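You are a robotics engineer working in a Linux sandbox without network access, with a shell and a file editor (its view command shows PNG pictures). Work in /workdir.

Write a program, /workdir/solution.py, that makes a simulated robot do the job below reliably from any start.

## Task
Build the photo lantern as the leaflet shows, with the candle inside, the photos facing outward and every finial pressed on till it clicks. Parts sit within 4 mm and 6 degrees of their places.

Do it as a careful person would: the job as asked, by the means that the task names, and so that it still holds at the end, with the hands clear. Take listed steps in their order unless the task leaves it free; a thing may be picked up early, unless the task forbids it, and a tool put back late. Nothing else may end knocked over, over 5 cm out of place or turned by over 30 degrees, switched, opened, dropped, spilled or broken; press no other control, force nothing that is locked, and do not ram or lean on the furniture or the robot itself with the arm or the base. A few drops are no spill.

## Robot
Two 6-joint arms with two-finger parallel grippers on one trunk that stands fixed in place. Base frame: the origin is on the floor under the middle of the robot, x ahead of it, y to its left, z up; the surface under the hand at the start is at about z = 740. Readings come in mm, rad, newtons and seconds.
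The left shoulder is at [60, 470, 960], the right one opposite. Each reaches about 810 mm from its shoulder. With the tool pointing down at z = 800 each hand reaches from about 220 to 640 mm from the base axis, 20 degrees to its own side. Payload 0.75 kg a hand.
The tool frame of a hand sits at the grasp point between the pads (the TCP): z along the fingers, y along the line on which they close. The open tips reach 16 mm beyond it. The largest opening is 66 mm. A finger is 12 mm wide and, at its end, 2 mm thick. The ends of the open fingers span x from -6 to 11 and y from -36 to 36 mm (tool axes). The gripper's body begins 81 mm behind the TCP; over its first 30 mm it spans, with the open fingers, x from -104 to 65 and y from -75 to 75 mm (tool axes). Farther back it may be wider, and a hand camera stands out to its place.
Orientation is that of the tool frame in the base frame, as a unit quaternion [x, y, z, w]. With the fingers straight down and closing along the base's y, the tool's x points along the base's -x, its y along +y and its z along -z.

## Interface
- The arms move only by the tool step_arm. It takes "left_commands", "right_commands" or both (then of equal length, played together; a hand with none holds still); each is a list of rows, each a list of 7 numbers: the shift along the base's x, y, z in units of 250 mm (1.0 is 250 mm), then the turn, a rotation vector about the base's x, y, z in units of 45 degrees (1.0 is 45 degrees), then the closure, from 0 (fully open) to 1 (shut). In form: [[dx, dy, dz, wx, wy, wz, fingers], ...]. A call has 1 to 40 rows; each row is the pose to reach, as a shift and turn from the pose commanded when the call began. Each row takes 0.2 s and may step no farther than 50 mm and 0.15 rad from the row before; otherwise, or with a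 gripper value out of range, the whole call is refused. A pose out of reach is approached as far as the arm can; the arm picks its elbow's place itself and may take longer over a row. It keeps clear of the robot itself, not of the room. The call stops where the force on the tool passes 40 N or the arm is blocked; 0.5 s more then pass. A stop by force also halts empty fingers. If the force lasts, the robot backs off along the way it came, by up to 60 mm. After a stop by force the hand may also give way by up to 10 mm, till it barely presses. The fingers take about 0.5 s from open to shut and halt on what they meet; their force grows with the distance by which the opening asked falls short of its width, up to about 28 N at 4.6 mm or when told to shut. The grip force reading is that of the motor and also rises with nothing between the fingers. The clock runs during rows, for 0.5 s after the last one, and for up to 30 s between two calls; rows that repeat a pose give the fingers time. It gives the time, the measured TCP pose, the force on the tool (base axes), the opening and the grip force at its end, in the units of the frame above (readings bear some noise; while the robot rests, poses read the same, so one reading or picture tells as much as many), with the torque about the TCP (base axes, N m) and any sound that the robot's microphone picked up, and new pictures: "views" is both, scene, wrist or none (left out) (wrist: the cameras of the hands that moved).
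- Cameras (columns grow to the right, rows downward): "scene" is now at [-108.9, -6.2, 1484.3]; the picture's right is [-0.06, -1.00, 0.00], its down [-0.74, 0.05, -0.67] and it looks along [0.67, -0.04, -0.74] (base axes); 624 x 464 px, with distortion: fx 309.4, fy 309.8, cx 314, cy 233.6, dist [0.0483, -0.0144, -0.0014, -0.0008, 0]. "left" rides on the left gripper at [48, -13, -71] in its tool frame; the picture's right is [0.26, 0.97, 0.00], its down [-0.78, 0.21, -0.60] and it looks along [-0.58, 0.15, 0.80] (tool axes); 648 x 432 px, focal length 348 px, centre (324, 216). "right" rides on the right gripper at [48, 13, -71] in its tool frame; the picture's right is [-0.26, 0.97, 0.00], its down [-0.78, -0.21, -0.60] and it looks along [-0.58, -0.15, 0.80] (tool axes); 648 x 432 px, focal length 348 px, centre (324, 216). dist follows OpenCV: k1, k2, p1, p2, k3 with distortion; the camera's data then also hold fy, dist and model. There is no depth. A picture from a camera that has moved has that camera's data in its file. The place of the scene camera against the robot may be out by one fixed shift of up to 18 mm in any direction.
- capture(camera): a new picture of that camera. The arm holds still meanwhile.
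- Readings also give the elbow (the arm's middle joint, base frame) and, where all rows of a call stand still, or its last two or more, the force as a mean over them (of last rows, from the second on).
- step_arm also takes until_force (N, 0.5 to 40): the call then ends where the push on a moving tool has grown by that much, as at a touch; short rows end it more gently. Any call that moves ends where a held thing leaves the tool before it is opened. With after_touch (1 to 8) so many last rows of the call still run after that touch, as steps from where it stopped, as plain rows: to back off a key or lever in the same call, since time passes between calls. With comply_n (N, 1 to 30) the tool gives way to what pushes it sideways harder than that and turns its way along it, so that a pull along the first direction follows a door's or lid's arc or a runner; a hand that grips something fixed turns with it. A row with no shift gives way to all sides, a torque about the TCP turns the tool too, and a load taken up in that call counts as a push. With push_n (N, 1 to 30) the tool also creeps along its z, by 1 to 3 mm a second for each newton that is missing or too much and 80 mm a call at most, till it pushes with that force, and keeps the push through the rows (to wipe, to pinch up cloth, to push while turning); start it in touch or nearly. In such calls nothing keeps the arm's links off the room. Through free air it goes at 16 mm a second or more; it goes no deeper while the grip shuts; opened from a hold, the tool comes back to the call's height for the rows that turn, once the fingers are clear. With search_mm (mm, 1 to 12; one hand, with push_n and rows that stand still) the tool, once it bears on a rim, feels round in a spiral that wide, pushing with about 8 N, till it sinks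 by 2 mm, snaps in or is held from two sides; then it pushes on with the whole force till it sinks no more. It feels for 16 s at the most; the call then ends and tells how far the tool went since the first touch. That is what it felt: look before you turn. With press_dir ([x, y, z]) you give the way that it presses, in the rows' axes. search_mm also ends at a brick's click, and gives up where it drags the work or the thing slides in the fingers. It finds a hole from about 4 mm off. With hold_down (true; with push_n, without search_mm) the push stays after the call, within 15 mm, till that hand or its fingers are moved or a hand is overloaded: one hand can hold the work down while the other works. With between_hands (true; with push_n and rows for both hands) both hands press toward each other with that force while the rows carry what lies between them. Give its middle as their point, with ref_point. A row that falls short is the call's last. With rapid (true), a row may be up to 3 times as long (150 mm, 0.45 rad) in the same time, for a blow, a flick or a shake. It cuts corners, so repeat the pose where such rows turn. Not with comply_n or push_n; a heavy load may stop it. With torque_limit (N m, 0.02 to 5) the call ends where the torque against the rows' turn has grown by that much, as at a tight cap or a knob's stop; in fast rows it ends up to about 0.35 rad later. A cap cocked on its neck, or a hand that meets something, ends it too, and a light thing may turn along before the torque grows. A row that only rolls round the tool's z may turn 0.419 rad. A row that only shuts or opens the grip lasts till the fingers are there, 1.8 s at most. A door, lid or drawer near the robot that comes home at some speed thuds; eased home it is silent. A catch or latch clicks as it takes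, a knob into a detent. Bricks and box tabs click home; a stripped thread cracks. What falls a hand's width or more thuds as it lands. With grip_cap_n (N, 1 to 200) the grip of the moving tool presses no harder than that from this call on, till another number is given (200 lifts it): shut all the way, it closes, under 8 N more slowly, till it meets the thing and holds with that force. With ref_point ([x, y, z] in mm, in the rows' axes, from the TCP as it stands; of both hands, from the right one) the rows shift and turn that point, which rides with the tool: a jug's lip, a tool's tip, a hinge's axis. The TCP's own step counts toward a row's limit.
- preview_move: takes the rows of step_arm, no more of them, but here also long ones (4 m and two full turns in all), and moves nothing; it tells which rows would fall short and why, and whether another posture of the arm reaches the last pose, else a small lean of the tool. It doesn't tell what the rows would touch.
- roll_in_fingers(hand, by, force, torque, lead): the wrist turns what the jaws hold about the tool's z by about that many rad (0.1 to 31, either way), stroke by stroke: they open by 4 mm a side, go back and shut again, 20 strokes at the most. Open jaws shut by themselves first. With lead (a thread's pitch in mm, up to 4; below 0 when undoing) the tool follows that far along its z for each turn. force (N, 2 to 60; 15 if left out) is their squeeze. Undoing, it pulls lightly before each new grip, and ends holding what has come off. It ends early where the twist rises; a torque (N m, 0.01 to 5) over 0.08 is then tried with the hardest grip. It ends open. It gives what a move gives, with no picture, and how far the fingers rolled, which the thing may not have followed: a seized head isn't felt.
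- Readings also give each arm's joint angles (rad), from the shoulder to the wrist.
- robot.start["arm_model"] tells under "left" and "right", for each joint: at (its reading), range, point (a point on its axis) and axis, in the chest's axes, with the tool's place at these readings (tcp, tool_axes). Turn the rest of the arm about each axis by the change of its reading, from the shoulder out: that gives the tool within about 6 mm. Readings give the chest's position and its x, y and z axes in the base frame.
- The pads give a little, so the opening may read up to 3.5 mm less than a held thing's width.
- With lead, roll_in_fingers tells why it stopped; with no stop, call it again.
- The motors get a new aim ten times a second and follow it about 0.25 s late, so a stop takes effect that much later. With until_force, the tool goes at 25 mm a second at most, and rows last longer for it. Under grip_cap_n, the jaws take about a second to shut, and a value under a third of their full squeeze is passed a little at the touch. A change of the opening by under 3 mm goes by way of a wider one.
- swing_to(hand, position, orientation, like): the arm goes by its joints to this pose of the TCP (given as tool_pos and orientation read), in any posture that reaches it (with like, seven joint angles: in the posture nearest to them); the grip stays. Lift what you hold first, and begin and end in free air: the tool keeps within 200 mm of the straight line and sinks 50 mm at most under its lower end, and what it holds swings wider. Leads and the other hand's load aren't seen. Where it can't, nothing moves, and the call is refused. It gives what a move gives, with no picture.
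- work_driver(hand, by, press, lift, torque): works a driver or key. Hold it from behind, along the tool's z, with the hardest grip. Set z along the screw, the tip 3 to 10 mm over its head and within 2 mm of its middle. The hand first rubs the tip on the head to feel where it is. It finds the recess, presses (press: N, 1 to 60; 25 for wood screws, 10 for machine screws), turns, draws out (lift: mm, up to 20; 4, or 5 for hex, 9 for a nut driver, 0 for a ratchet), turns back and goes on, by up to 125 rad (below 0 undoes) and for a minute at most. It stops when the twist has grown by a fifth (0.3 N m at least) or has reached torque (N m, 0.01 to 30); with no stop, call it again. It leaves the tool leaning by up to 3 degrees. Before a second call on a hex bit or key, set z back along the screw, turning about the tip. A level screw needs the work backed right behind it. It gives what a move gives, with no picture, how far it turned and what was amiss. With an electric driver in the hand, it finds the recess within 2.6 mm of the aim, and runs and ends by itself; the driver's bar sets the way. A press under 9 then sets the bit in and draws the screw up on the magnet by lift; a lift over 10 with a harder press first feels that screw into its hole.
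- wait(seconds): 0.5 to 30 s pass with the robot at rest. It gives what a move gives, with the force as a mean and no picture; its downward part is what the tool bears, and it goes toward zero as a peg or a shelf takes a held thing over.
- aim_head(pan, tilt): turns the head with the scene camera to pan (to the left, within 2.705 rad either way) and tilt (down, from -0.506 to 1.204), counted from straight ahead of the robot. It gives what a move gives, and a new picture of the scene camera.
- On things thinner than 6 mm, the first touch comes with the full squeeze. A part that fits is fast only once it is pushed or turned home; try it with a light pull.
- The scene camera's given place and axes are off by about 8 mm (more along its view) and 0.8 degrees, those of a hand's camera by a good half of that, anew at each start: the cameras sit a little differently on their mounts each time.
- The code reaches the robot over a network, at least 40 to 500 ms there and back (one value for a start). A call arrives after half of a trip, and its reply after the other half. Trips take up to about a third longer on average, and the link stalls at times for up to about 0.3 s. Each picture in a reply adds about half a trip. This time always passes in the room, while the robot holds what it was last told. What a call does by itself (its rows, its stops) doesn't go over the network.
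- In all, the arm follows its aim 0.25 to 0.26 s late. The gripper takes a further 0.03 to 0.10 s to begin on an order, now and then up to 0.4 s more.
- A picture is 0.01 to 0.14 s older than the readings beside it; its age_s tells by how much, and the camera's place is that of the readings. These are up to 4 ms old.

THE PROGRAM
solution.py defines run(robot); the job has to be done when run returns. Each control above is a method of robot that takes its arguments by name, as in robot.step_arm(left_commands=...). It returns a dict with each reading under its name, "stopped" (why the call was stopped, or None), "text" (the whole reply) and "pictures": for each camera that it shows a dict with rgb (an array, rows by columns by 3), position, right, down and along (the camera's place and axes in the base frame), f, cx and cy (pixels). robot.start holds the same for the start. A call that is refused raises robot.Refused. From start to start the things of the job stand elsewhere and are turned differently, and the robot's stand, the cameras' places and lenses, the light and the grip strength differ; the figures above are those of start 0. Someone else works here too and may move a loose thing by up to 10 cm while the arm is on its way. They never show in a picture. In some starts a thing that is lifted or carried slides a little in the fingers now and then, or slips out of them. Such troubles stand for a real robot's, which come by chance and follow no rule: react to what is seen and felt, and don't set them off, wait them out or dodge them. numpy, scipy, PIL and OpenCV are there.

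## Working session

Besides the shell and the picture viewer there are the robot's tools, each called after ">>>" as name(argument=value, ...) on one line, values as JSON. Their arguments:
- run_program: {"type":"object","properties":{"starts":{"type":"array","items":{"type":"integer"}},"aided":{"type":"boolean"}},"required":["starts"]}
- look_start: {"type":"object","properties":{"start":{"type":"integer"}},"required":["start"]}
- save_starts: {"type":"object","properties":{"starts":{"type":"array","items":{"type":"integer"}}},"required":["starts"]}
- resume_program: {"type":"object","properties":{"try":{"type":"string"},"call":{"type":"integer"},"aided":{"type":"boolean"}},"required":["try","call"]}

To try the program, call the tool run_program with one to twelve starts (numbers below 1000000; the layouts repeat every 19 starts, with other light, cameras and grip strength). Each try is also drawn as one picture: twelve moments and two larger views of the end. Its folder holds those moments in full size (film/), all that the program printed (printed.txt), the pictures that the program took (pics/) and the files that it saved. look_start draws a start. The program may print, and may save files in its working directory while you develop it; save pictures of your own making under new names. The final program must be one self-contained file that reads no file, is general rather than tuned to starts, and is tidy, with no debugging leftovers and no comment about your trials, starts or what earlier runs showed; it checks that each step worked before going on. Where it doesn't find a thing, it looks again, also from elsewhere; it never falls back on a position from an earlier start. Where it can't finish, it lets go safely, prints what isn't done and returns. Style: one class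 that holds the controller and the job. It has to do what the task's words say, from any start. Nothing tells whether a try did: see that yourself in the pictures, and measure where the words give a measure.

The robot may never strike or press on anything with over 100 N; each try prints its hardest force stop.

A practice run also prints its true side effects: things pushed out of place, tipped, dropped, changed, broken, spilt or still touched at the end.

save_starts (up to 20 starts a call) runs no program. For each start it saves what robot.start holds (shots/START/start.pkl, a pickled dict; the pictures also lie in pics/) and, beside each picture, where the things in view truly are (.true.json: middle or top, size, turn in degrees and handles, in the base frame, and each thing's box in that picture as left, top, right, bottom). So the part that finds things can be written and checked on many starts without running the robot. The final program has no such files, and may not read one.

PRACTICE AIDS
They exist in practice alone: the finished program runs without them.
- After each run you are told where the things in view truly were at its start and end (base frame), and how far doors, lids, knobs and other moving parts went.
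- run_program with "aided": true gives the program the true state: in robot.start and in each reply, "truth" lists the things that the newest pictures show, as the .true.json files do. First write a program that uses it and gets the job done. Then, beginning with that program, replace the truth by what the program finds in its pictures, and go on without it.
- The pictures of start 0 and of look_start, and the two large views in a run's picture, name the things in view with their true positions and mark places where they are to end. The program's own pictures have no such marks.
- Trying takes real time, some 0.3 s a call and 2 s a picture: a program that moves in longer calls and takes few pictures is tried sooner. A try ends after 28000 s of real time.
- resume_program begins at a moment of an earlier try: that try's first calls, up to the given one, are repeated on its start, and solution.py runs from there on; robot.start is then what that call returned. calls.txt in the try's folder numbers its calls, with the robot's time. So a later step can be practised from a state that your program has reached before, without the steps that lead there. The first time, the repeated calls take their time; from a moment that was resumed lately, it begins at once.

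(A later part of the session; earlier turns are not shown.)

```bash
cd /workdir && cat src/40_control* 
```

```text
# ---------------------------------------------------------------- the job

def new_part(name, model, holder=None, seat=None):
    """A part stands free at its pose, or has a seat in a holder, or is held with a grasp (its pose in the tool)."""
    return SimpleNamespace(name=name, model=model, pose=None, holder=holder, seat=seat, grasp=None, grip=None,
                           goal=None, end=None, seen_by=None, spot=0)


def new_grip(width, opening, height, reach, tilts, spin=0.0):
    """A way to hold a part: the pads lie at a height on it, reach beyond the TCP, and the tool leans by one of tilts."""
    return SimpleNamespace(width=width, opening=opening, height=height, reach=reach, tilts=tilts, spin=spin)


PILLAR_GRIP = new_grip(12, 27, 86, 4, (10, 6, 14, 18, 22, 27, 33, 40))
CANDLE_GRIP = new_grip(41, 57, CANDLE_BODY - 9, 9, (5, 0, 10, 15, 22, 30, 38, 45, 52))
KNOB_GRIP = new_grip(38, 56, TOP_HEIGHT + 11, 9, (0, 5, 10, 15))
SLIDE_GRIP = new_grip(8, 22, SLIDE_LENGTH - 4, 10, (18, 14, 22, 26, 30, 34, 38, 42), np.pi)
FINIAL_GRIP = new_grip(18, 30, 10, 11, (20, 10, 0, 28, 35, 42))


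def grasp_of(grip, tilt):
    """The pose of a held part in the tool frame."""
    return inverse(pointing(grip.height * UP, grip.spin, tilt * DEG) @ shift(-PAD_MIDDLE, 0, -grip.reach))


def turned_alike(part, pose):
    """The poses in which a part looks as it does in this one."""
    return [pose @ turn_z(2 * np.pi * k / part.model.symmetry) for k in range(part.model.symmetry)]


def tool_poses(part, pose, grasp):
    return [alike @ inverse(grasp) for alike in turned_alike(part, pose)]


def nearest(poses, pose):
    return min(poses, key=lambda other: np.linalg.norm(gap(pose, other)[3:]))


class LanternBuilder:
    """Drives the two arms, keeps track of the parts and builds the lantern."""

    def __init__(self, robot):
        self.robot = robot
        self.left, self.right = self.arms = [
            SimpleNamespace(name=hand, errors=np.zeros(15), skew=np.zeros(3), skews=[], way=np.zeros(6), closure=0.0,
                            held=None, parked=False, calibrated=False) for hand in SIDE]
        self.clicks = 0
        self.note(robot.start)
        for arm in self.arms:
            self.note_picture(arm, robot.start["pictures"][arm.name])
            arm.aim = arm.joints + sag(arm.joints)[0]
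        self.base, self.top, self.candle = new_part("base", BASE), new_part("top", TOP), new_part("candle", CANDLE)
        self.leaflet = new_part("leaflet", LEAFLET)
        self.pillar_rack, self.slide_rack = new_part("pillar rack", PILLAR_RACK), new_part("slide rack", SLIDE_RACK)
        self.pillars = [new_part(f"pillar {k + 1}", PILLAR, self.pillar_rack, seat) for k, seat in enumerate(PILLAR_PLACES)]
        self.slides = [new_part(f"slide {k + 1}", ANY_SLIDE, self.slide_rack, seat) for k, seat in enumerate(SLIDE_PLACES)]
        self.finials = [new_part(f"finial {k + 1}", FINIAL) for k in range(6)]
        self.parts = [self.base, self.top, self.candle, self.leaflet, self.pillar_rack, self.slide_rack,
                      *self.pillars, *self.slides, *self.finials]
        self.sightings = []
        self.scene_shift = np.zeros(3)
        self.mat = None

    # ------------------------------------------------------------ moving

    def note(self, reply):
        """Takes in the arms' readings."""
        self.clicks += "click" in reply["text"]
        for arm in self.arms:
            arm.reading = shift(reply[arm.name + "_tool_pos"])
            arm.reading[:3, :3] = Rotation.from_quat(reply[arm.name + "_orientation"]).as_matrix()
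            arm.joints = backward(arm.name, shift(arm.skew) @ arm.reading)
            arm.opening = reply[arm.name + "_opening"]
            if arm.held:
                arm.held.pose = tool_of(arm) @ arm.held.grasp

    def note_picture(self, arm, picture):
        """Takes in a hand camera's place, which is finer than the tool's reading and shows how far that is off."""
        tool = given_pose(picture) @ inverse(MOUNTS[arm.name])
        arm.skews.append(place(tool) - place(arm.reading))
        arm.skew, arm.joints = np.median(arm.skews, 0), backward(arm.name, tool)

    def command(self, arm, aims, **options):
        """Orders the joints to one aim after another; returns why the arm stopped short, if it did."""
        arm.parked = False
        for batch in np.array_split(aims, range(len(aims) % 28 or 28, len(aims), 28)):
            steps = [gap(forward(arm.name, arm.aim), forward(arm.name, aim)) for aim in batch]
            rows = [[*map(float, step / np.repeat([250, 45 * DEG], 3)), arm.closure] for step in steps]
            self.reply = self.robot.step_arm(**{arm.name + "_commands": rows}, **options)
            self.note(self.reply)
            arm.aim = batch[-1].copy()
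            trouble = self.reply["stopped"] or next((key for key in self.reply if "out of reach" in key), None)
            if trouble:
                arm.aim, arm.way = arm.joints + sag(arm.joints)[0], np.zeros(6)
                return trouble
        return None

    def drive(self, arm, path, free=True, **options):
        """Follows joint angles, leading each joint by its sag; through free air it learns from the miss."""
        aims, start, last = [], arm.joints, arm.joints
        for joints in path:
            arm.way = np.clip(arm.way + (joints - last) / 1e-3, -1, 1)
            weight, friction = sag(joints)
            aims.append(joints + weight + arm.way * friction)
            last = joints
        trouble = self.command(arm, aims, **options)
        if free and trouble:
            raise RuntimeError(f"the {arm.name} arm was stopped on its way ({trouble})")
        if free:
            arm.aim -= 0.6 * (np.abs(last - start) > 0.015) * np.clip(last - arm.joints, -0.02, 0.02)
        return trouble

    def glide(self, arm, goal, pace=25.0, free=True, **options):
        """Moves the tool in a straight line, by about pace a row."""
        return self.drive(arm, paced(arm, straight(arm, tool_of(arm), goal, pace)), free, **options)

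    def travel(self, arm, goal):
        """Moves the tool to a pose by the lowest way that is clear of everything."""
        start, points = tool_of(arm), self.body(arm, loaded=True)
        wide, tight = self.ground(16), self.ground(2)
        ways = []
        for height in np.arange(min(start[2, 3], goal[2, 3]), max(start[2, 3], goal[2, 3], 1110), 20.0):
            up = straight(arm, start, raised(start, max(height - start[2, 3], 0)))
            down = straight(arm, raised(goal, max(height - goal[2, 3], 0)), goal)
            across = [up[-1] + (down[0] - up[-1]) * share for share in np.linspace(0, 1, 30)]
            room = min([headroom(wide, carry(tool_of(arm, joints), points)) - 12 for joints in across]
                       + [headroom(tight, carry(tool_of(arm, joints), points)) + 5 for joints in up[1:] + down[:-1]])
            ways.append((room, up + down))
            if room > 0:
                break
        self.drive(arm, paced(arm, max(ways, key=lambda way: way[0])[1]))

    def park(self, arm):
        """Takes an arm out of the other's way and out of the head's view."""
        if not arm.parked:
            self.travel(arm, pointing(shoulder(arm.name) + (240, 0, 120), 0, 0))
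            arm.parked = True

    def make_way(self, arm):
        self.park(self.right if arm is self.left else self.left)

    def align(self, arm, goal, within=0.8, angle=0.4 * DEG, tries=3):
        """Brings the tool closely to a pose: every joint steps back, upward, and comes in again from the same side."""
        for _ in range(tries):
            miss = gap(tool_of(arm), goal)
            if np.linalg.norm(miss[:3]) < within and np.linalg.norm(miss[3:]) < angle:
                return
            end = joints_for(arm, goal)
            back = joints_for(arm, raised(goal, 7)) - end
            back = np.where(back > 0, 1, -1) * np.maximum(np.abs(back), 0.016)
            back[[0, 3, 5]] = -0.012, 0.02, 0.02
            self.drive(arm, [end + back * share for share in (1, 1, 0.7, 0.45, 0.25, 0.1, 0.03, 0, 0)], free=False)
            arm.aim -= 0.6 * np.clip(end - arm.joints, -0.02, 0.02)

    def slopes(self, arm, point, joints):
        """How a point of the tool moves with the three large joints."""
        here = carry(tool_of(arm, joints), point)
        return np.stack([carry(tool_of(arm, joints + 1e-4 * axis), point) - here for axis in np.eye(6)[:3]], 1) / 1e-4

    def land(self, arm, point, goal, swing=0.012):
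        """With the wrist still, brings a point of the tool to a goal from above and from one side; returns where it is."""
        joints = arm.joints.copy()
        for _ in range(3):
            slopes = self.slopes(arm, point, joints)
            joints[:3] += np.linalg.solve(slopes, goal - carry(tool_of(arm, joints), point))
        down = np.linalg.solve(slopes, -UP)
        weight, friction = (share[:3] for share in sag(joints))
        side = 1.0 if swing else np.clip((joints[0] - arm.joints[0]) / 1e-3, -1, 1)
        way = np.r_[side, np.sign(down[1:])]
        rows = [(7, 1, -1)] * 4 + [(6, 0.6, 1), (4.8, 0.33, 1), (3.6, 0.16, 1), (2.4, 0.06, 1), (1.3, 0, 1), (0.5, 0, 1)] + [(0, 0, 1)] * 2
        aims = [np.r_[joints[:3] + weight - down * height - (swing * back, 0, 0) + way * friction * (sign if swing else 1, sign, sign),
                      arm.aim[3:]] for height, back, sign in rows]
        aims[0][0] = aims[1][0] = arm.aim[0]
        if not self.command(arm, aims):
            arm.way[:3] = way
            arm.aim[:3] -= 0.6 * np.clip(joints - arm.joints, -0.008, 0.008)[:3] * (swing > 0, 1, 1)
        return carry(tool_of(arm), point)

    def descend(self, arm, point, depth):
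        """Goes on straight down after a landing; returns where the point got to."""
        down = np.r_[np.linalg.solve(self.slopes(arm, point, arm.joints), -UP), 0, 0, 0]
        self.command(arm, [arm.aim + down * sunk_by for sunk_by in np.r_[np.arange(1.0, depth, 1.3), depth, depth]])
        return carry(tool_of(arm), point)

    def feel_for(self, arm, point, mouth, doubt, catch, depth, tries, swing=0.012):
        """Taps where a hole most likely is till the point sinks in. Doubt and catch go along mouth's x and y."""
        line = np.arange(-8, 8.1, 0.2)
        spots = np.stack(np.meshgrid(line, line), -1)
        chance = np.exp(-0.5 * ((spots / doubt) ** 2).sum(2)) + 0.02 * np.exp(-0.5 * ((spots / doubt / 2.5) ** 2).sum(2))
        for _ in range(tries):
            gain = cv2.GaussianBlur(chance, (0, 0), catch[0] / 0.3, sigmaY=catch[1] / 0.3)
            spot = spots.reshape(-1, 2)[gain.argmax()]
            for least in (0.75, 0.65, 0.5, 0.3, 0.0):
                landing = carry(inverse(mouth), self.land(arm, point, carry(mouth, (*spot, 2.5)), swing))
                if gain.flat[np.linalg.norm(spots - landing[:2], axis=2).argmin()] >= least * gain.max():
                    break
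            if carry(inverse(mouth), self.descend(arm, point, landing[2] + depth))[2] < -0.4 * depth:
                return True
            chance *= 1 - 0.85 * np.exp(-(((spots - landing[:2]) / catch) ** 2).sum(2) ** 2)
        return False

    def relax(self, arm):
        """Lets the joints stand without pressing on anything."""
        arm.way = np.zeros(6)
        self.command(arm, [arm.joints + sag(arm.joints)[0]] * 2)

    def set_fingers(self, arm, opening):
        arm.closure = float(np.clip(1 - opening / OPENING, 0, 1))
        parked = arm.parked
        self.command(arm, [arm.aim] * 2)
        arm.parked = parked

    # ------------------------------------------------------------ choosing poses

    def solids(self, skip=()):
        return [corners for part in self.parts if part.pose is not None and part.grasp is None and part not in skip
                for corners in solids_of(part.model, part.pose)]

    def ground(self, margin, skip=(), extra=()):
        return height_map(self.solids(skip) + list(extra), margin)

    def body(self, arm, opening=None, loaded=False):
        """Points on a hand, and on what it holds, in its tool frame."""
        points = hand_points(arm.name, max(arm.opening, OPENING * (1 - arm.closure)) if opening is None else opening)
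        return np.concatenate([points, carry(arm.held.grasp, bulk(arm.held.model))]) if loaded and arm.held else points

    def judge(self, arm, opening, skip=(), extra=(), margins=(3, 10), lift=25.0):
        """A function that tells how awkward a tool pose is: infinite if out of reach or if the hand hits something."""
        points = self.body(arm, opening)
        tight, wide = (self.ground(margin, skip, extra) for margin in margins)

        def effort(pose):
            q = joints_for(arm, pose)
            if not reachable(arm, q) or joints_for(arm, raised(pose, lift))[2] < 0.45:
                return np.inf
            world = carry(pose, points)
            if headroom(tight, world) < 0.5:
                return np.inf
            return (abs(q[3]) + 0.2 * abs(q[5]) + 2 * max(0, 0.95 - q[2]) + 2 * max(0, 0.7 - q[4])
                    + 0.8 * (headroom(wide, world) < 0.5))
        return effort

    def viewpoints(self, arm, part, distances, tilts, swings, rolls=(0,), margin=24, point=None, extra=()):
        """The clear poses from which a hand's camera has a part between the fingers, the easiest first."""
        effort = self.judge(arm, OPENING, (), extra, (margin, margin + 10), 0)
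        others = self.ground(6, self.family(part))
        if point is None:
            point = carry(part.pose, (0, 0, part.model.solids[0][:, 2].max() * (1.0 if part.model.rims is not None else 0.5)))
            point[2] += 25 * (part in (self.pillar_rack, self.slide_rack))
        sight, poses = np.array([0, -0.253, 0.967]), []
        for distance, tilt, swing, roll in product(distances, tilts, swings, rolls):
            attitude = pointing((0, 0, 0), bearing(arm.name, point) + swing * DEG, tilt * DEG, roll * DEG)
            camera = attitude @ true_mount(arm.name, arm.errors)
            pose = shift(point - carry(camera, sight * distance)) @ attitude
            cost = effort(pose) + (distance - distances[0]) / 60 + abs(tilt - tilts[0]) / 25
            if cost < np.inf and effort(raised(pose, -15)) < np.inf:
                ray = carry(pose @ true_mount(arm.name, arm.errors), np.outer(np.arange(0, distance, 5), sight))
                poses.append((cost + 4 * (headroom(others, ray) < 0), pose))
        return [pose for _, pose in sorted(poses, key=lambda entry: entry[0])]

    def easiest(self, effort, part, pose, grasp):
        """The least effort with which a part can be held at a pose, however turned, and the tool's pose for it."""
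        return min(((effort(tool), tool) for tool in tool_poses(part, pose, grasp)), key=lambda entry: entry[0])

    def plan(self, arms, part, grip, goal=None, extra=(), lift=25.0):
        """The arm, the grasp and the tool pose with which a part is best taken, and brought to a goal; or None.

        The extra solids stand at the goal or, without one, at the part.
        """
        plans = []
        for arm in arms:
            effort = self.judge(arm, grip.opening, [part], extra if goal is None else ())
            at_goal = self.judge(arm, grip.opening, [part], extra, (1, 8), lift)
            for tilt in grip.tilts:
                grasp = grasp_of(grip, tilt)
                cost, tool = self.easiest(effort, part, self.expected(part), grasp)
                more, end = (0.0, None) if cost == np.inf or goal is None else self.easiest(at_goal, part, goal, grasp)
                cost += more + abs(tilt - grip.tilts[0]) / 12 + 0.5 * ((part.holder or part).seen_by != arm.name)
                plans.append(SimpleNamespace(cost=cost, arm=arm, grasp=grasp, tool=tool, end=end, grip=grip))
        best = min(plans, key=lambda plan: plan.cost)
        return best if best.cost < np.inf else None
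```

```bash
cd /workdir && cat src/50_looking*
```

```text
    # ------------------------------------------------------------ keeping track of the parts

    def family(self, part):
        return [part] + [other for other in self.parts if other.holder is part]

    def expected(self, part):
        """Where a part should be: upright on the table, or in its seat."""
        return levelled(part.pose, TABLE) if part.holder is None else self.expected(part.holder) @ part.seat

    def settle(self, part, pose, seen_by=None):
        """Notes where a part is; what sits in it goes along, and so does the lantern under its top."""
        if part is self.top and part.holder:
            self.settle(self.base, pose @ inverse(TOP_SEAT))
        part.pose, part.seen_by = pose, seen_by
        for other in self.family(part)[1:]:
            other.pose = pose @ other.seat

    def visible(self, part):
        """A part's model without what is sunk into its holder."""
        return sunk(part.model, RACK_HEIGHT - 6) if part.holder and part.seat[2, 3] < 10 else part.model

    def group(self, part):
        """The models by which a part is known, with their poses in its frame."""
        if part in (self.pillar_rack, self.slide_rack):
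            return [(part.model, np.eye(4))] * 3 + [(self.visible(other), other.seat) for other in self.family(part)[1:]]
        return alone(self.visible(part))

    def blind(self, view, part):
        """The pixels in which other things may stand before a part."""
        plate, eye = part.model.rims is not None, place(view.pose)
        floor = part.pose[2, 3] + (part.model.rims[0, 0, 2] + 1 if plate else 3)
        reach = apart(eye, place(part.pose)) + (PLATE_RADIUS if plate else 0)
        others = [other for other in self.parts
                  if other.pose is not None and other is not part and other is not part.holder and (plate or other.holder is not part)]
        return cover(view, [np.maximum(corners, (-np.inf, -np.inf, floor)) for other in others
                            for corners in solids_of(other.model, other.pose)
                            if corners[:, 2].max() > floor and apart(eye, corners.mean(0)) < reach])

    def snap(self, arm):
        """A view from a hand's camera."""
        picture = self.robot.capture(camera=arm.name)["pictures"][arm.name]
        self.note_picture(arm, picture)
        tool = tool_of(arm)
        view = make_view(picture, tool @ true_mount(arm.name, arm.errors))
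        view.hidden = cover(view, [carry(tool, finger(arm.opening, side)) for side in (1, -1)], 2 if arm.calibrated else 15)
        view.hand = arm.name
        return view

    def find(self, view, part, span):
        """Looks for a part within a span of where it should be, notes its pose and tells whether it was there."""
        guess, hidden, model = self.expected(part), self.blind(view, part), self.visible(part)
        if model.rims is not None:
            found = find_plate(view, model, guess, spread([span / 3, span / 3, 1.2], [0.25, 0.25, min(span / 5, 9)]), hidden)
        else:
            group, rack = self.group(part), part in (self.pillar_rack, self.slide_rack)
            for step in (6.0, 2.0)[span < 12:]:
                turns = np.arange(-3, 4) * step / 3 * DEG if rack else (0.0,)
                guess = best_match(view, group, poses_around(guess, span, step, turns), hidden, step + 1)[0]
                span = 6
            if rack:
                hidden = cover(view, [corners for other, seat in group[3:] for corners in solids_of(other, guess @ seat)], 4) | hidden
            leans = (2.0, 0.3, 1.0) if part in self.slides else (0.6, 0.6, 0.01) if part in self.pillars else (0.1, 0.1, 2.0 if rack else 0.01)
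            found = fit(view, model, guess, spread([3, 3, 1], leans, guess), hidden)
        share, count = (0.5, 12) if model.rims is None else (0.65, 60) if span > 8 else (0.75, 25)
        there = found.share > share and found.count >= count
        if there:
            self.settle(part, found.pose, view.hand)
        return there

    def see_held(self, arm, view):
        """Measures how a part lies between the pads, where it can only slide and swivel."""
        part, tool = arm.held, tool_of(arm)
        pads = carry(tool, (PAD_MIDDLE, 0, part.grip.reach))
        guess = tool @ part.grasp
        doubt = spread([2, 0.5, 2], [0.6, 2, 0.6], tool, place(guess) - pads)
        found = fit(view, part.model, guess, doubt) if part.model.rims is None else find_plate(view, part.model, guess, doubt)
        if found.share > 0.5:
            part.pose, part.grasp = found.pose, inverse(tool) @ found.pose
        return found.share > 0.5

    def note_found(self, part, found, least):
        """Takes the best of some candidates for a part, if its place isn't known or is far from there."""
        if found and found[0][1] > least and part.grasp is None:
            if part.pose is None:
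                self.settle(part, found[0][0])
            elif apart(place(part.pose), place(found[0][0])) > 25:
                self.settle(part, nearest(turned_alike(part, found[0][0]), part.pose))

    def spot_small_parts(self, view):
        loose = [part for part in (self.candle, *self.finials) if part.holder is None and part.grasp is None]
        if self.candle in loose:
            self.note_found(self.candle, candidates(view, self.mat, alone(CANDLE), (0.0,), 1, 40, cover(view, self.solids(loose), 0)), 0.25)
        flame = [] if self.candle.pose is None else [carry(self.candle.pose, lathe([(12, 40), (12, CANDLE_LENGTH + 4)]))]
        hidden = cover(view, self.solids([part for part in loose if part is not self.candle]) + flame, 0)
        self.note_finials([pose for pose, score in candidates(view, self.mat, alone(FINIAL), (0.0,), 6, 25, hidden) if score > 0.3])

    def survey(self):
        """Finds with the head's camera where the things stand that aren't known or have been moved."""
        for arm in self.arms:
            self.park(arm)
        if self.mat is None:
            self.robot.aim_head(pan=0.0, tilt=0.85)
        picture = self.robot.capture(camera="scene")["pictures"]["scene"]
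        view = make_view(picture, shift(self.scene_shift) @ given_pose(picture))
        self.mat = mat_outline(view)
        self.note_found(self.leaflet, candidates(view, self.mat, alone(LEAFLET), np.arange(-25, 26, 5) * DEG, 1, 60), 0.15)
        for rack in (self.pillar_rack, self.slide_rack):
            if len(self.family(rack)) > 1:
                self.note_found(rack, candidates(view, self.mat, self.group(rack), np.arange(-135, -44, 6) * DEG, 1, 60), 0.18)
        turns = np.arange(0, 60, 10) * DEG
        if self.top.holder:
            self.note_found(self.base, candidates(view, self.mat, [(TOP, TOP_SEAT)], turns, 1, 150), 0.3)
        else:
            plates = [entry for entry in candidates(view, self.mat, alone(BASE), turns, 2, 150) if entry[1] > 0.25]
            plates.sort(key=lambda entry: -is_thick(view, entry[0]))
            self.note_found(self.base, plates[:1], 0.25)
            self.note_found(self.top, [best_match(view, alone(TOP), poses_around(pose, 30, 3), None, 1.2) for pose, _ in plates[1:]], 0.25)
        self.spot_small_parts(view)
        for slide in self.slides:
            if slide.model is ANY_SLIDE and slide.pose is not None:
                spots = project(view, carry(slide.pose, filled((-20, 20), (0, 0), (102, 122), 4)))
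                slide.model = SLIDES[max(SLIDES, key=lambda colour: sample(likeness(view, colour), spots, 0).mean())]

    def search(self, part):
        """Looks for a small part that the head can't see, with the hands' cameras from all over the table."""
        for x, y in product((600, 400), (330, -330, 110, -110, 550, -550)):
            arm, point = self.left if y > 0 else self.right, np.array([x, y, TABLE])
            poses = self.viewpoints(arm, self.leaflet, (330, 380), (0, 10, 20), (0, 25, -25), point=point)
            if poses and part.pose is None:
                self.make_way(arm)
                self.travel(arm, poses[0])
                self.spot_small_parts(self.snap(arm))
        if part.pose is None:
            raise RuntimeError(f"the {part.name} is nowhere to be seen")

    def note_finials(self, poses):
        """Gives each finial seen anew to one whose place isn't known, or else to the nearest one that wasn't seen."""
        spare = [part for part in self.finials if part.holder is None and part.grasp is None]
        new = []
        for pose in poses:
            same = [part for part in self.finials if part.pose is not None and apart(place(part.pose), place(pose)) < 22]
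            spare = [part for part in spare if part not in same[:1]]
            new += [] if same else [pose]
        for pose in new[:len(spare)]:
            part = min(spare, key=lambda part: 120 if part.pose is None else apart(place(part.pose), place(pose)))
            spare.remove(part)
            self.settle(part, pose)

    def locate(self, arm, part):
        """Finds a part with a hand's camera, from elsewhere if need be."""
        self.make_way(arm)
        near = 170 if part in (self.candle, *self.finials) else 215 if part.model.rims is not None else 250
        poses = self.viewpoints(arm, part, (near, near + 40, near + 80), (5, -8, 15, 25, 35), (0, 25, -25, 50, -50))
        if not arm.held:
            self.set_fingers(arm, OPENING)
        for _ in range(2):
            if not poses:
                break
            self.travel(arm, poses[0])
            view = self.snap(arm)
            if self.find(view, part, 36) or self.find(view, part, 110):
                return
            poses = [pose for pose in poses if np.linalg.norm(gap(pose, poses[0])[3:]) > 20 * DEG]
        raise RuntimeError(f"the {part.name} is not where it was")

    def learn_arm(self, arm, plate, count):
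        """Looks at a plate from several postures, to learn how the arm and its camera truly stand."""
        poses = self.viewpoints(arm, plate, (215, 255), (5, -10, 18, 30), (0, 35, -35, 60, -60), (0, 70, -70), 30)
        if len(poses) < 2 * count:
            return
        self.make_way(arm)
        self.set_fingers(arm, OPENING)
        options, taken = [joints_for(arm, pose) for pose in poses], [s.joints for s in self.sightings if s.hand == arm.name]
        for _ in range(count):
            novelty = [min([np.linalg.norm((joints - other) * (1, 1, 0.5, 1.5, 1.5, 0.7)) for other in taken] + [2])
                       - 0.5 * rank / len(options) - 0.4 * abs(joints[3]) for rank, joints in enumerate(options)]
            self.travel(arm, tool_of(arm, options.pop(int(np.argmax(novelty)))))
            taken.append(arm.joints)
            self.sight(arm, plate)
        arm.calibrated = sum(s.hand == arm.name for s in self.sightings) >= 4

    def sight(self, arm, plate):
        """Adds a plate's pose in one picture to what is known about an arm's errors."""
        view, own = self.snap(arm), sum(s.hand == arm.name for s in self.sightings)
        guess = self.expected(plate)
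        doubt = spread([28, 28, 20], [6, 6, 9]) if own == 0 or not plate.seen_by else spread([14, 14, 10], [3, 3, 4])
        found = find_plate(view, plate.model, guess, doubt, self.blind(view, plate))
        if found.share < 0.55 or found.count < 150:
            return
        if own > 2 and apart(place(found.pose), place(guess)) > 12:
            plate.spot += 1
        self.sightings.append(SimpleNamespace(hand=arm.name, joints=arm.joints, plate=inverse(view.pose) @ found.pose,
                                              doubt=found.doubt, spot=(plate.name, plate.spot), height=TABLE))
        errors = calibrate(self.sightings, {other.name: other.errors for other in self.arms})[0]
        for other in self.arms:
            other.errors = errors[other.name]
        self.settle(plate, levelled(tool_of(arm) @ true_mount(arm.name, arm.errors) @ self.sightings[-1].plate, TABLE), arm.name)
```

```bash
cd /workdir && cat src/60_job* src/90_main* dev/trace.py mk.sh
```

```text
    # ------------------------------------------------------------ handling

    def take_hold(self, part, plan):
        """Looks at a part from just above and grips it."""
        arm, grip = plan.arm, plan.grip
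        self.make_way(arm)
        self.set_fingers(arm, grip.opening)
        self.travel(arm, raised(plan.tool, 40))
        if not self.find(self.snap(arm), part, 10):
            raise RuntimeError(f"the {part.name} is not where it was")
        goal = nearest(tool_poses(part, part.pose, plan.grasp), plan.tool)
        self.glide(arm, goal, 14)
        self.align(arm, goal, 1.8, 1.2 * DEG, 2)
        self.relax(arm)
        self.set_fingers(arm, 0)
        tool = tool_of(arm)
        if not -4.5 < arm.opening - grip.width < 2.5:
            self.set_fingers(arm, grip.opening)
            self.glide(arm, raised(tool, 50))
            raise RuntimeError(f"the fingers missed the {part.name}")
        return nudged(plan.grasp, gap(plan.grasp, inverse(tool) @ goal @ plan.grasp) * (1, 0, 1, 0, 1, 0))

    def pick(self, part, plan, lift):
        """Grips a part and lifts it along its own axis."""
        part.grasp = self.take_hold(part, plan)
        plan.arm.held, part.grip, part.end, part.holder = part, plan.grip, plan.end, None
        self.glide(plan.arm, shift(part.pose[:3, 2] * lift) @ tool_of(plan.arm), 10)

    def ready(self, part, grip, goal, arms=None, extra=(), lift=25.0):
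        """Plans how to take a part, once the arm that is to do it has seen it."""
        for _ in range(3):
            plan = self.plan(arms or [arm for arm in self.arms if arm.calibrated], part, grip, goal, extra, lift)
            target = part.holder or part
            if plan and target.seen_by == plan.arm.name:
                return plan
            arm = plan.arm if plan else min(arms or self.arms, key=lambda arm: apart(shoulder(arm.name), place(part.pose)))
            if not plan and target.seen_by:
                break
            self.locate(arm, target)
        return None

    def fetch(self, parts, seats, grip, arms, lift):
        """Picks up the first of some parts that can be brought to one of some seats, unless one is held already."""
        for arm in self.arms:
            if arm.held:
                return arm
        for part, seat in product(parts, seats):
            plan = self.ready(part, grip, self.expected(self.base) @ seat, arms, (), lift)
            if plan:
                part.goal = seat
                self.pick(part, plan, 35)
                return plan.arm
        raise RuntimeError(f"the {parts[0].name} can't be brought to its place")

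    def holding_at(self, arm, pose):
        """The tool pose, nearest to the planned one, that puts the held part at a pose."""
        return nearest(tool_poses(arm.held, pose, arm.held.grasp), arm.held.end)

    def bring(self, arm, goal, height):
        """Carries the held part to a height above its goal, and so far short of it that the hand's camera sees it."""
        tool = self.holding_at(arm, raised(goal, height))
        ahead, eye = -level(yaw(tool)), place(tool @ MOUNTS[arm.name]) - place(tool @ arm.held.grasp) + 20 * UP
        short = eye[2] * np.tan(np.pi - lean(tool) + 14 * DEG) + eye @ ahead
        self.travel(arm, shift(-ahead * np.clip(short, 0, 130)) @ tool)

    def look_at_goal(self, arm, plate, needed):
        """Measures in one picture how the part lies in the hand and where the plate is that it is to go into."""
        view = self.snap(arm)
        if not self.see_held(arm, view):
            raise RuntimeError(f"the {arm.held.name} is not seen in the fingers")
        if not self.find(view, plate, 6) and needed and not self.find(view, plate, 30):
            raise RuntimeError(f"the {plate.name} is not where it was")

    def hover(self, arm, pose, angle):
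        """Brings the held part near a pose, and to within an angle of its attitude; tells whether it had to move."""
        goal = self.holding_at(arm, pose)
        miss = gap(tool_of(arm), goal)
        if np.linalg.norm(miss[:3]) < 9 and np.linalg.norm(miss[3:]) < 1.3 * angle:
            return False
        self.glide(arm, goal, 14)
        self.align(arm, goal, 3.5, angle)
        return True

    def sink_in(self, arm, plate, depth, doubt, catch, angle):
        """Brings the held part upright over its seat and feels for the way in, which begins depth above the seat."""
        part = arm.held
        self.bring(arm, self.expected(self.base) @ part.goal, depth + 20)
        self.look_at_goal(arm, plate, True)
        for _ in range(4):
            for _ in range(2):
                if self.hover(arm, raised(levelled(self.base.pose) @ part.goal, depth + 8), angle):
                    self.look_at_goal(arm, plate, False)
            mouth = shift(carry(self.base.pose @ part.goal, depth * UP)) @ turn_z(yaw(tool_of(arm)))
            if self.feel_for(arm, place(part.grasp), mouth, doubt, catch, min(depth, 5), 3):
                return
            self.land(arm, place(part.grasp), place(mouth) + 8 * UP)
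            self.look_at_goal(arm, plate, False)
        raise RuntimeError(f"the {part.name} did not go in")

    def push_home(self, arm, goal, beyond):
        """Moves the held part straight down to its goal and a little beyond; returns by how much it stays too high."""
        self.glide(arm, raised(tool_of(arm), goal[2, 3] - arm.held.pose[2, 3] - beyond), 4, free=False)
        return arm.held.pose[2, 3] - goal[2, 3]

    def let_go(self, arm, lift=50):
        """Opens the fingers on a part that stands on the table or in its seat in the lantern, and lifts them off."""
        part = arm.held
        self.relax(arm)
        arm.held, part.grasp = None, None
        part.holder, part.seat = None if part.goal is None else self.base, part.goal
        part.pose = self.expected(part)
        self.set_fingers(arm, part.grip.opening - 3)
        self.glide(arm, raised(tool_of(arm), lift), 14)

    def seat(self, arm, lift):
        """Pushes the held part home and lets go of it."""
        if self.push_home(arm, self.base.pose @ arm.held.goal, 4) > 3:
            raise RuntimeError(f"the {arm.held.name} did not go all the way in")
        self.let_go(arm, lift)

    def put_aside(self, part, grip, keep_out):
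        """Moves a small part to a free spot near an arm, outside some solids."""
        plan = self.ready(part, grip, None)
        if plan is None:
            raise RuntimeError(f"the {part.name} is out of reach")
        arm = plan.arm
        solids = [footprint(corners) for corners in self.solids([part]) + keep_out]
        spots = [np.array([x, y, TABLE]) for x in np.arange(260, 640, 15.0) for y in np.arange(-620, 621, 15.0)]
        costs = [(2 * max(0, 75 + max(inside(corners, spot) for corners in solids)) + 4 * max(0, 35 - inside(self.mat, spot))
                  + abs(apart(shoulder(arm.name), spot) - 420) / 4 + apart(spot, place(part.pose)) / 20, *spot) for spot in spots]
        for _, *spot in sorted(costs)[:200:8]:
            plan = self.plan([arm], part, grip, shift(spot), keep_out[:1])
            if plan:
                part.goal = None
                self.pick(part, plan, 30)
                self.travel(arm, self.holding_at(arm, raised(shift(spot), 15)))
                self.push_home(arm, shift(spot), 2)
                return self.let_go(arm)
        raise RuntimeError(f"there is no room for the {part.name}")

    # ------------------------------------------------------------ the base

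    def get_bearings(self):
        """Finds the parts, and learns the arms' errors on the two plates."""
        self.survey()
        missing = [part.name for part in self.parts if part.pose is None and part not in (self.candle, *self.finials)]
        if missing:
            raise RuntimeError("not found: " + ", ".join(missing))
        plates = (self.top, self.base)
        rough = [place(plate.pose) for plate in plates]
        self.learn_arm(self.left, self.top, 4)
        for arm in self.arms:
            self.learn_arm(arm, self.base, 5)
        offsets = [(place(plate.pose) - spot) * (1, 1, 0) for plate, spot in zip(plates, rough) if plate.seen_by]
        if not offsets:
            raise RuntimeError("the hands' cameras found neither plate")
        self.scene_shift += np.mean(offsets, 0)
        self.mat += np.mean(offsets, 0)
        for part in self.parts:
            if part.pose is not None and not part.seen_by and not part.holder:
                self.settle(part, shift(np.mean(offsets, 0)) @ part.pose)
        for arm, rack in ((self.right, self.slide_rack), (self.left, self.pillar_rack)):
            if arm.calibrated:
                self.locate(arm, rack)
        self.search(self.candle)

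    def work_way(self):
        """The way along which the base can be slid to where both arms work best on it."""
        start = place(self.base.pose)
        small = [part for part in (self.candle, *self.finials) if part.pose is not None]
        large = [footprint(corners) for corners in self.solids([self.base, *small, *self.pillars, *self.slides])]

        def room(spot):
            return -max(inside(corners, spot) for corners in large)

        def way_to(spot, bend):
            via = (start + spot) / 2 + bend * np.cross(UP, spot - start)
            return np.concatenate([np.linspace(start, via, 5), np.linspace(via, spot, 5)[1:]])

        def spot_cost(spot):
            left, right = (apart(shoulder(hand), spot) for hand in SIDE)
            return (2 * max(0, left - 555) + max(0, right - 570) + 0.05 * (left + right) + 0.6 * max(0, 160 - room(spot))
                    + 20 * max(0, 120 - room(spot)) + 20 * max(0, 75 - inside(self.mat, spot)) + 0.03 * apart(start, spot)
                    + 8 * sum(apart(place(part.pose), spot) < 160 for part in small))

        spots = sorted((np.array([x, y, TABLE]) for x in np.arange(340, 540, 8.0) for y in np.arange(-100, 220, 8.0)), key=spot_cost)
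        ways = [(spot_cost(spot) + 10 * abs(bend) + 20 * max(0, min(122, room(start)) - min(map(room, way_to(spot, bend)[1:-1]))),
                 way_to(spot, bend)) for spot in spots[:250] for bend in (0, 0.15, -0.15, 0.3, -0.3)]
        return min(ways, key=lambda entry: entry[0])[1]

    def bring_base(self):
        """Slides the base to where both arms reach it, once the small parts are out of its way."""
        way = self.work_way()
        lantern = lathe([(PLATE_RADIUS + 10, 0), (PLATE_RADIUS + 10, 165)]) + way[-1]
        swept = np.concatenate([lathe([(PLATE_RADIUS + 8, 1)]) + spot for spot in way])
        for part, grip in [(self.candle, CANDLE_GRIP)] + [(finial, FINIAL_GRIP) for finial in self.finials]:
            if part.pose is not None and (inside(footprint(swept), place(part.pose)) > -grip.width / 2 - 8 or (
                    apart(place(part.pose), way[-1]) < 200 and not self.plan(self.arms, part, grip, None, [lantern]))):
                self.put_aside(part, grip, [lantern, swept])
        for _ in range(2):
            if apart(place(self.base.pose), way[-1]) > 12:
                self.slide_base(way)
                way = np.linspace(place(self.expected(self.base)), way[-1], 3)
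        for arm in self.arms:
            self.learn_arm(arm, self.base, 4 if arm.calibrated else 7)
            if not arm.calibrated:
                raise RuntimeError(f"the {arm.name} hand's camera did not find the base")

    def slide_base(self, way):
        """Drags the base by the fingertips, set into its recess."""
        opening, plans = 22, []
        for arm, tilt, swing in product(self.arms, (0, 8, 16, 24, 32), (0, 20, -20, 40, -40)):
            if arm.calibrated:
                effort = self.judge(arm, opening, [self.base])
                attitude = pointing(place(CANDLE_SEAT), bearing(arm.name, way[-1]) + swing * DEG, tilt * DEG) @ shift(-3, 0, -17.5)
                plans.append((max(effort(shift(spot) @ attitude) for spot in way) + tilt / 10, arm, attitude))
        cost, arm, attitude = min(plans, key=lambda plan: plan[0])
        if cost == np.inf:
            raise RuntimeError("the base is out of reach")
        self.make_way(arm)
        self.set_fingers(arm, opening)
        self.travel(arm, raised(shift(place(self.base.pose)) @ attitude, 60))
        if not self.find(self.snap(arm), self.base, 15):
            raise RuntimeError("the base is not where it was")
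        start = place(self.base.pose)
        depth = (start[2] - TABLE - 2) * UP
        self.glide(arm, raised(shift(start) @ attitude, 12), 20)
        self.glide(arm, raised(shift(start) @ attitude, -2), 4, free=False)
        slack = 20 * (way[-1] - way[-2]) / np.linalg.norm(way[-1] - way[-2])
        for spot in (way[len(way) // 2] + slack, way[-1] + slack, way[-1] + 3 * UP):
            self.glide(arm, shift(spot + depth) @ attitude, 10, free=False)
        self.glide(arm, raised(tool_of(arm), 60), 14)
        self.base.spot += 1
        self.settle(self.base, shift(way[-1]) @ turn_z(yaw(self.base.pose)))
        self.locate(arm, self.base)

    # ------------------------------------------------------------ pillars, candle and top

    def free_seats(self, seats, arm):
        """The seats that no part has taken, the farthest from an arm first."""
        return sorted((seat for seat in seats if not any(part.seat is seat for part in self.parts)),
                      key=lambda seat: -apart(shoulder(arm.name), place(self.base.pose @ seat)))

    def set_pillar(self):
        """Sets the nearest pillar of the rack into the farthest free hole."""
        pillars = sorted(self.family(self.pillar_rack)[1:], key=lambda part: apart(shoulder("left"), place(part.pose)))
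        arm = self.fetch(pillars, self.free_seats(PILLAR_SEATS, self.left), PILLAR_GRIP, [self.left], 45)
        self.sink_in(arm, self.base, HOLE_DEPTH, (0.8, 0.5), (1.0, 1.0), 0.8 * DEG)
        self.seat(arm, 70)

    def set_candle(self):
        """Sets the candle into the recess, from a spot near an arm if it stands too far for an upright hand."""
        upright = SimpleNamespace(**{**vars(CANDLE_GRIP), "tilts": CANDLE_GRIP.tilts[:5]})
        if self.candle.grasp is None and not self.ready(self.candle, upright, self.expected(self.base) @ CANDLE_SEAT):
            self.put_aside(self.candle, CANDLE_GRIP, [lathe([(PLATE_RADIUS + 10, 0), (PLATE_RADIUS + 10, 165)]) + place(self.base.pose)])
        arm = self.fetch([self.candle], [CANDLE_SEAT], upright, None, 25)
        self.sink_in(arm, self.base, RECESS_DEPTH, (0.8, 0.5), (0.9, 0.9), 1.2 * DEG)
        self.seat(arm, 100)

    def set_top(self):
        """Lowers the top onto the six pins."""
        arm, pin = self.left, PILLAR_LENGTH - PILLAR_SHOULDER
        if not arm.held:
            self.locate(arm, self.base)
        self.fetch([self.top], [TOP_SEAT], KNOB_GRIP, [arm], 40)
        goal = levelled(self.base.pose) @ TOP_SEAT
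        self.travel(arm, self.holding_at(arm, raised(goal, pin + 15)))
        self.see_held(arm, self.snap(arm))
< truncated lines 270-290 >
...           plan = min(plans, key=lambda plan: plan.cost)
            if plan.cost == np.inf:
                raise RuntimeError("the lantern's knob is out of reach")
            self.take_hold(self.top, plan)
            top, start, turned = levelled(self.top.pose), tool_of(arm), 0.0
            asked = 0.0
            while abs(angle - turned) > 3 * DEG and abs(asked) < abs(angle) + 25 * DEG:
                asked += angle - turned
                self.glide(arm, top @ turn_z(asked) @ inverse(top) @ start, 16, free=False)
                turned = gap(start, tool_of(arm))[5]
            self.relax(arm)
            self.settle(self.top, levelled(tool_of(arm) @ inverse(start) @ top))
            self.set_fingers(arm, KNOB_GRIP.opening)
            self.glide(arm, raised(tool_of(arm), 45), 14)
            view = self.snap(arm)
            if not self.find(view, self.top, 12) and not self.find(view, self.top, 30):
                raise RuntimeError("the lantern is not where it was turned to")
        raise RuntimeError("the lantern does not turn")

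    def take_post(self, seat):
        """Puts the left hand's camera where it sees the face of a slide that the right hand brings to a seat."""
        goal, grasp = self.expected(self.base) @ seat, self.right.held.grasp
        hand = carry(goal @ inverse(grasp), self.body(self.right))
        poses = self.viewpoints(self.left, self.base, (350, 380, 410), (25, 18, 32), (15, 0, 30, -15), (0,), 30, place(goal), [hand + 130 * UP])
        if not poses:
            raise RuntimeError("the left hand finds no place to watch from")
        self.set_fingers(self.left, OPENING)
        self.travel(self.left, poses[0])

    def watch(self, plate, pivot):
        """Measures with the left camera how the held slide stands against a plate; it is surest at the height pivot."""
        slide, tool, view = self.right.held, tool_of(self.right), self.snap(self.left)
        view.hidden = cover(view, [carry(tool, finger(self.right.opening, side)) for side in (1, -1)], 4)
        found = find_plate(view, plate.model, plate.pose, spread([5, 5, 3], [0.6, 0.6, 1.5]), self.blind(view, plate))
        if found.share < 0.6 or found.count < 40:
            raise RuntimeError(f"the {plate.name} is not where it was")
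        view.pose = plate.pose @ inverse(found.pose) @ view.pose
        ledge = carry(self.base.pose @ slide.goal @ shift(0, -8, SLIDE_BODY), block(100, 16, -TOP_HEIGHT, 0))
        doubt = spread([1.5, 0.5, 1.5], [0.4, 1.0, 0.5], slide.pose, (slide.pose[2, 3] - pivot) * UP)
        found = fit(view, slide.model, slide.pose, doubt, cover(view, [ledge], 1))
        if found.share < 0.45:
            raise RuntimeError(f"the {slide.name} is not seen in the fingers")
        slide.pose, slide.grasp = found.pose, inverse(tool) @ found.pose

    def thread_slide(self, arm):
        """Puts the held slide into the top's slot: first the near corner, then the rest of its foot."""
        slide, corner, slant = arm.held, shift(SLIDE_WIDTH / 2, 0, 0), turn_y(5 * DEG)
        self.bring(arm, self.expected(self.base) @ slide.goal, SLIDE_BODY + 22)
        self.look_at_goal(arm, self.top, True)
        for _ in range(5):
            for _ in range(2):
                mouth = raised(levelled(self.base.pose) @ slide.goal, SLIDE_BODY) @ shift(SLOT_LENGTH / 2 - 3.5, 0, 0)
                if self.hover(arm, raised(mouth, 8) @ slant @ inverse(corner), 0.7 * DEG):
                    self.look_at_goal(arm, self.top, False)
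            self.watch(self.top, slide.pose[2, 3])
            mouth = raised(levelled(self.base.pose) @ slide.goal, SLIDE_BODY) @ shift(SLOT_LENGTH / 2 - 3.5, 0, 0)
            if self.feel_for(arm, place(slide.grasp @ corner), mouth, (0.5, 0.5), (2.5, 0.65), 4, 3):
                attitude = shift(-place(slide.pose @ corner)) @ tool_of(arm)
                path = [joints_for(arm, shift(carry(mouth, (along, 0, -down))) @ attitude)
                        for along, down in ((1.5, 3.5), (3, 3.5), (4, 3.5), (4.5, 4), (4.5, 5), (4.5, 7), (4.5, 9), (4, 11), (3.5, 13), (3.5, 13))]
                self.drive(arm, path, free=False)
                if carry(inverse(mouth), place(slide.pose @ corner))[2] < -8.5:
                    return
            self.land(arm, place(slide.grasp @ corner), place(mouth) + 8 * UP, 0)
            self.look_at_goal(arm, self.top, False)
        raise RuntimeError(f"the {slide.name} did not go into the top's slot")

    def lower_slide(self, arm):
        """Lowers the threaded slide between the pillars and feels for the base's slot."""
        slide = arm.held
        mouth = levelled(self.base.pose @ slide.goal, self.base.pose[2, 3] + BASE_HEIGHT)
        self.glide(arm, self.holding_at(arm, raised(mouth, 85)), 5, free=False)
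        for _ in range(5):
            self.glide(arm, self.holding_at(arm, raised(mouth, 6)), 8, free=False)
            self.watch(self.base, self.top.pose[2, 3])
            if apart(place(slide.pose), place(mouth)) < 2.5:
                if self.feel_for(arm, place(slide.grasp), mouth, (0.4, 0.7), (0.9, 1.4), 4, 3, 0):
                    return
            self.glide(arm, self.holding_at(arm, raised(mouth, 30)), 8, free=False)
        raise RuntimeError(f"the {slide.name} did not go into the base's slot")

    def set_slide(self, seat, colour):
        """Turns a seat to the side where the right hand holds a slide with its photo outward, and drops one in."""
        centre = place(self.base.pose)
        ahead = bearing("right", centre) + np.arcsin(SLOT_CIRCLE / apart(shoulder("right"), centre))
        self.turn_lantern(ahead + np.pi - yaw(seat))
        slides = [slide for slide in self.family(self.slide_rack)[1:] if slide.model.colour == colour]
        slides.sort(key=lambda slide: apart(shoulder("right"), place(slide.pose)))
        arm = self.fetch(slides, [seat], SLIDE_GRIP, [self.right], SLIDE_BODY + 12)
        self.take_post(seat)
        self.thread_slide(arm)
        self.lower_slide(arm)
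        self.seat(arm, 45)

    # ------------------------------------------------------------ finials

    def set_finial(self):
        """Presses a finial onto a free pin till it clicks."""
        loose = [part for part in self.finials if part.holder is None]
        if all(part.pose is None for part in loose):
            self.survey()
        if all(part.pose is None for part in loose):
            self.search(loose[0])
        finial = max((part for part in loose if part.pose is not None), key=lambda part: (part.grasp is not None, part.pose[1, 3]))
        seats = self.free_seats(FINIAL_SEATS, self.right)
        if finial.grasp is None and not any(self.ready(finial, FINIAL_GRIP, self.expected(self.base) @ seat, lift=35) for seat in seats):
            aside = bearing("right" if finial.pose[1, 3] < 0 else "left", place(self.base.pose)) + 2 * SIXTH
            self.turn_lantern(aside - np.arctan2(seats[0][1, 3], seats[0][0, 3]))
        arm = self.fetch([finial], seats, FINIAL_GRIP, None, 35)
        clicks = self.clicks
        self.sink_in(arm, self.top, PILLAR_LENGTH - PILLAR_SHOULDER - TOP_HEIGHT, (0.8, 0.8), (1.8, 1.8), 1.2 * DEG)
        for _ in range(7):
            if self.clicks > clicks:
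                return self.let_go(arm)
            self.descend(arm, place(finial.grasp), 5)
        self.let_go(arm)
        print(f"the {finial.name} did not click")

    # ------------------------------------------------------------ the whole job

    def recover(self):
        """Gets the hands clear and finds out anew where things are."""
        self.survey()
        for part in self.parts:
            part.seen_by = None

    def attempt(self, step, *arguments):
        for left in (2, 1, 0):
            try:
                return step(*arguments)
            except (RuntimeError, self.robot.Refused) as trouble:
                if not left:
                    raise
                print(f"Trying again: {trouble}")
                self.recover()

    def build(self):
        self.attempt(self.get_bearings)
        self.attempt(self.bring_base)
        for _ in self.pillars:
            self.attempt(self.set_pillar)
        self.attempt(self.set_candle)
        self.attempt(self.set_top)
        home = yaw(self.base.pose)
        front = round((np.pi - home) / SIXTH - 0.5)
        for k, colour in enumerate(SLIDE_ORDER):
            self.attempt(self.set_slide, SLIDE_SEATS[(front + k) % 6], colour)
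        for _ in self.finials:
            self.attempt(self.set_finial)
        self.attempt(self.turn_lantern, home)
        for arm in self.arms:
            self.park(arm)


def run(robot):
    LanternBuilder(robot).build()


# ---- development hooks
import sys, io, pickle, time, traceback, os
np.set_printoptions(linewidth=200, suppress=True, precision=1)
_D = SimpleNamespace(n=0, pics=0, calls=0, view=None, im=None, b=None, t0=time.time(), f=open('trace.txt', 'w'), rec=[], marks={}, note='')
def _log(*a, show=False):
    print('[%d/%d]' % (_D.calls, _D.pics), *a, file=_D.f, flush=True)
    if show: print('[%d/%d]' % (_D.calls, _D.pics), *a)
def _g(x): return x * np.r_[1, 1, 1, [1 / DEG] * 3]
def _flush():
    if _D.im is not None:
        im = _D.im if _D.im.shape[0] != 432 else _D.im[::-1, ::-1].copy()
        cv2.putText(im, '%d %s' % (_D.n, _D.note), (4, 16), 0, .5, (0, 255, 255), 1); cv2.imwrite('v%03d.jpg' % _D.n, im, [1, 88]); _D.im = None
_mv = make_view
def make_view(p, pose=None):
    _flush(); v = _mv(p, pose); _D.n = _D.pics; _D.view = v; _D.im = np.clip(v.rgb[..., ::-1], 0, 255).astype(np.uint8).copy(); _D.note = ''; return v
_fit = fit
def fit(view, model, guess, doubt, *a, **k):
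    r = _fit(view, model, guess, doubt, *a, **k); _D.last = r
    if view is _D.view and _D.im is not None and hasattr(r, 'pixels'):
        for u, ok in zip(r.pixels, r.agree): cv2.circle(_D.im, (int(round(u[0])), int(round(u[1]))), 0 if ok else 1, (0, 255, 0) if ok else (0, 0, 255), -1)
        _D.note += ' %s %.2f' % (model.colour, r.share)
    _log('   fit', model.colour, 'share %.2f n %d' % (r.share, r.count), _g(gap(guess, r.pose)), 'at', place(r.pose))
    return r
_cal = calibrate
def calibrate(s, e):
    r = _cal(s, e); _log('   cal max res %.1f' % np.abs(r[1]).max()); return r
def _consts():
    c = {n: v for n, v in globals().items() if n.isupper() and not n.startswith('_') and isinstance(v, (SimpleNamespace, np.ndarray))}
    for n, v in list(globals().items()):
        if n.isupper() and isinstance(v, (list, dict)): c.update({(n, k): x for k, x in (v.items() if isinstance(v, dict) else enumerate(v)) if isinstance(x, (SimpleNamespace, np.ndarray))})
    return c
class _P(pickle.Pickler):
    ids = {id(v): n for n, v in _consts().items()}
    def persistent_id(s, o): return repr(s.ids[id(o)]) if id(o) in s.ids else None
class _U(pickle.Unpickler):
    def persistent_load(s, n): return _consts()[eval(n)]
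def _state():
    f = io.BytesIO(); _P(f).dump({k: v for k, v in vars(_D.b).items() if k not in ('robot', 'reply')}); return f.getvalue()
class _R:
    def __init__(s, r): s.r = r; s.start = r.start; s.Refused = r.Refused
    def __getattr__(s, name):
        def f(**k):
            rec = dict(name=name, k=k, stack=[fr.name for fr in traceback.extract_stack()[-22:-1] if fr.name != 'g'])
            if _D.b is not None:
                rec['aim'] = [a.aim.copy() for a in _D.b.arms]
                if name == 'capture': rec['state'] = _state()
            _D.calls += 1; o = getattr(s.r, name)(**k)
            if name in ('capture', 'aim_head'): _D.pics += 1
            rec['pic'] = _D.pics; rec['o'] = {a: b for a, b in o.items() if a != 'pictures'}; _D.rec.append(rec)
            rec['cams'] = {c: {a: b for a, b in p.items() if a != 'rgb'} for c, p in (o.get('pictures') or {}).items()}
            odd = {k: v for k, v in o.items() if k not in s.start and k not in ('taken', 'truth') and 'joints allow' not in k and 'mean force' not in k}
            if o['stopped'] or odd: _log('!!', name, o['stopped'], odd, show=bool(o['stopped']) or 'click' not in str(odd))
            return o
        return f
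def _wrap(name, show=False, after=None):
    f = getattr(LanternBuilder, name)
    def g(self, *a, **k):
        d = lambda x: getattr(x, 'name', None) or (place(x) if getattr(x, 'shape', 0) == (4, 4) else x if isinstance(x, (int, float)) or getattr(x, 'shape', 0) == (3,) else '.')
        if not after: _log(name, *map(d, a), show=show)
        r = f(self, *a, **k)
        if after: _log(name, *map(d, a), '->', *after(self, r, *a), show=show)
        return r
    g.__name__ = name; setattr(LanternBuilder, name, g)
_miss = lambda s, r, arm, goal, *a: (_g(gap(tool_of(arm), goal)), 'F', np.array(s.reply[arm.name + '_contact_force']))
for _n in ('glide', 'travel', 'align'): _wrap(_n, after=_miss)
_wrap('land', after=lambda s, r, arm, p, goal, *a: (turn_z(-yaw(tool_of(arm)))[:3, :3] @ (r - goal) * (-1, -1, 1),))
_wrap('descend', after=lambda s, r, arm, *a: (r, 'F', np.array(s.reply[arm.name + '_contact_force'])))
_wrap('watch', after=lambda s, r, *a: (_g(gap(np.eye(4), inverse(s.base.pose @ s.right.held.goal) @ s.right.held.pose)),))
_wrap('work_way', after=lambda s, r, *a: (r[0], r[4], r[-1], [round(apart(shoulder(h), r[-1])) for h in SIDE]))
_att = LanternBuilder.attempt
def _attempt(self, step, *a):
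    _D.marks[_D.calls] = _state(); _log('STEP', step.__name__, 'clock', getattr(self, 'reply', {}).get('clock'), 'real %.0f' % (time.time() - _D.t0)); return _att(self, step, *a)
LanternBuilder.attempt = _attempt
_rc = LanternBuilder.recover
def _recover(self, *a):
    _log('TROUBLE', repr(sys.exc_info()[1])); return _rc(self, *a)
LanternBuilder.recover = _recover
_wrap('set_fingers', after=lambda s, r, arm, *a: (arm.opening,))
for _n in ('push_home', 'feel_for', 'find', 'see_held'): _wrap(_n, after=lambda s, r, *a: (r,))
_wrap('plan', after=lambda s, r, *a: (r and (r.arm.name, round(r.cost, 2), 'tilt %.0f' % ((np.pi - lean(r.tool)) / DEG), joints_for(r.arm, r.tool)),))
_wrap('survey', after=lambda s, r: ([(p.name, p.model.colour, None if p.pose is None else place(p.pose)[:2].round().tolist()) for p in s.parts if p not in s.pillars],))
for _n in [n for n in vars(LanternBuilder) if n.startswith(('set_', 'put_', 'slide_', 'bring_', 'turn_', 'learn', 'locate', 'pick', 'let_go', 'check', 'thread', 'lower', 'take_', 'search')) and n != 'set_fingers']: _wrap(_n)
def run(robot):
    b = _D.b = LanternBuilder(_R(robot))
    try: b.build()
    except Exception:
        _log(traceback.format_exc()); _log(traceback.format_exc(limit=-1), show=True)
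    _flush(); pickle.dump(dict(rec=_D.rec, marks=_D.marks, end=_state(), start={a: b for a, b in robot.start.items() if a != 'pictures'}), open('rec.pkl', 'wb'))
    _log('end real %.0f s, clock %s' % (time.time() - _D.t0, b.reply['clock']), show=True)
#!/bin/bash
cd /workdir; cat src/*.py > solution.py; for f in "$@"; do cat dev/$f.py >> solution.py; done; python3 -m py_compile solution.py && wc -l solution.py
```

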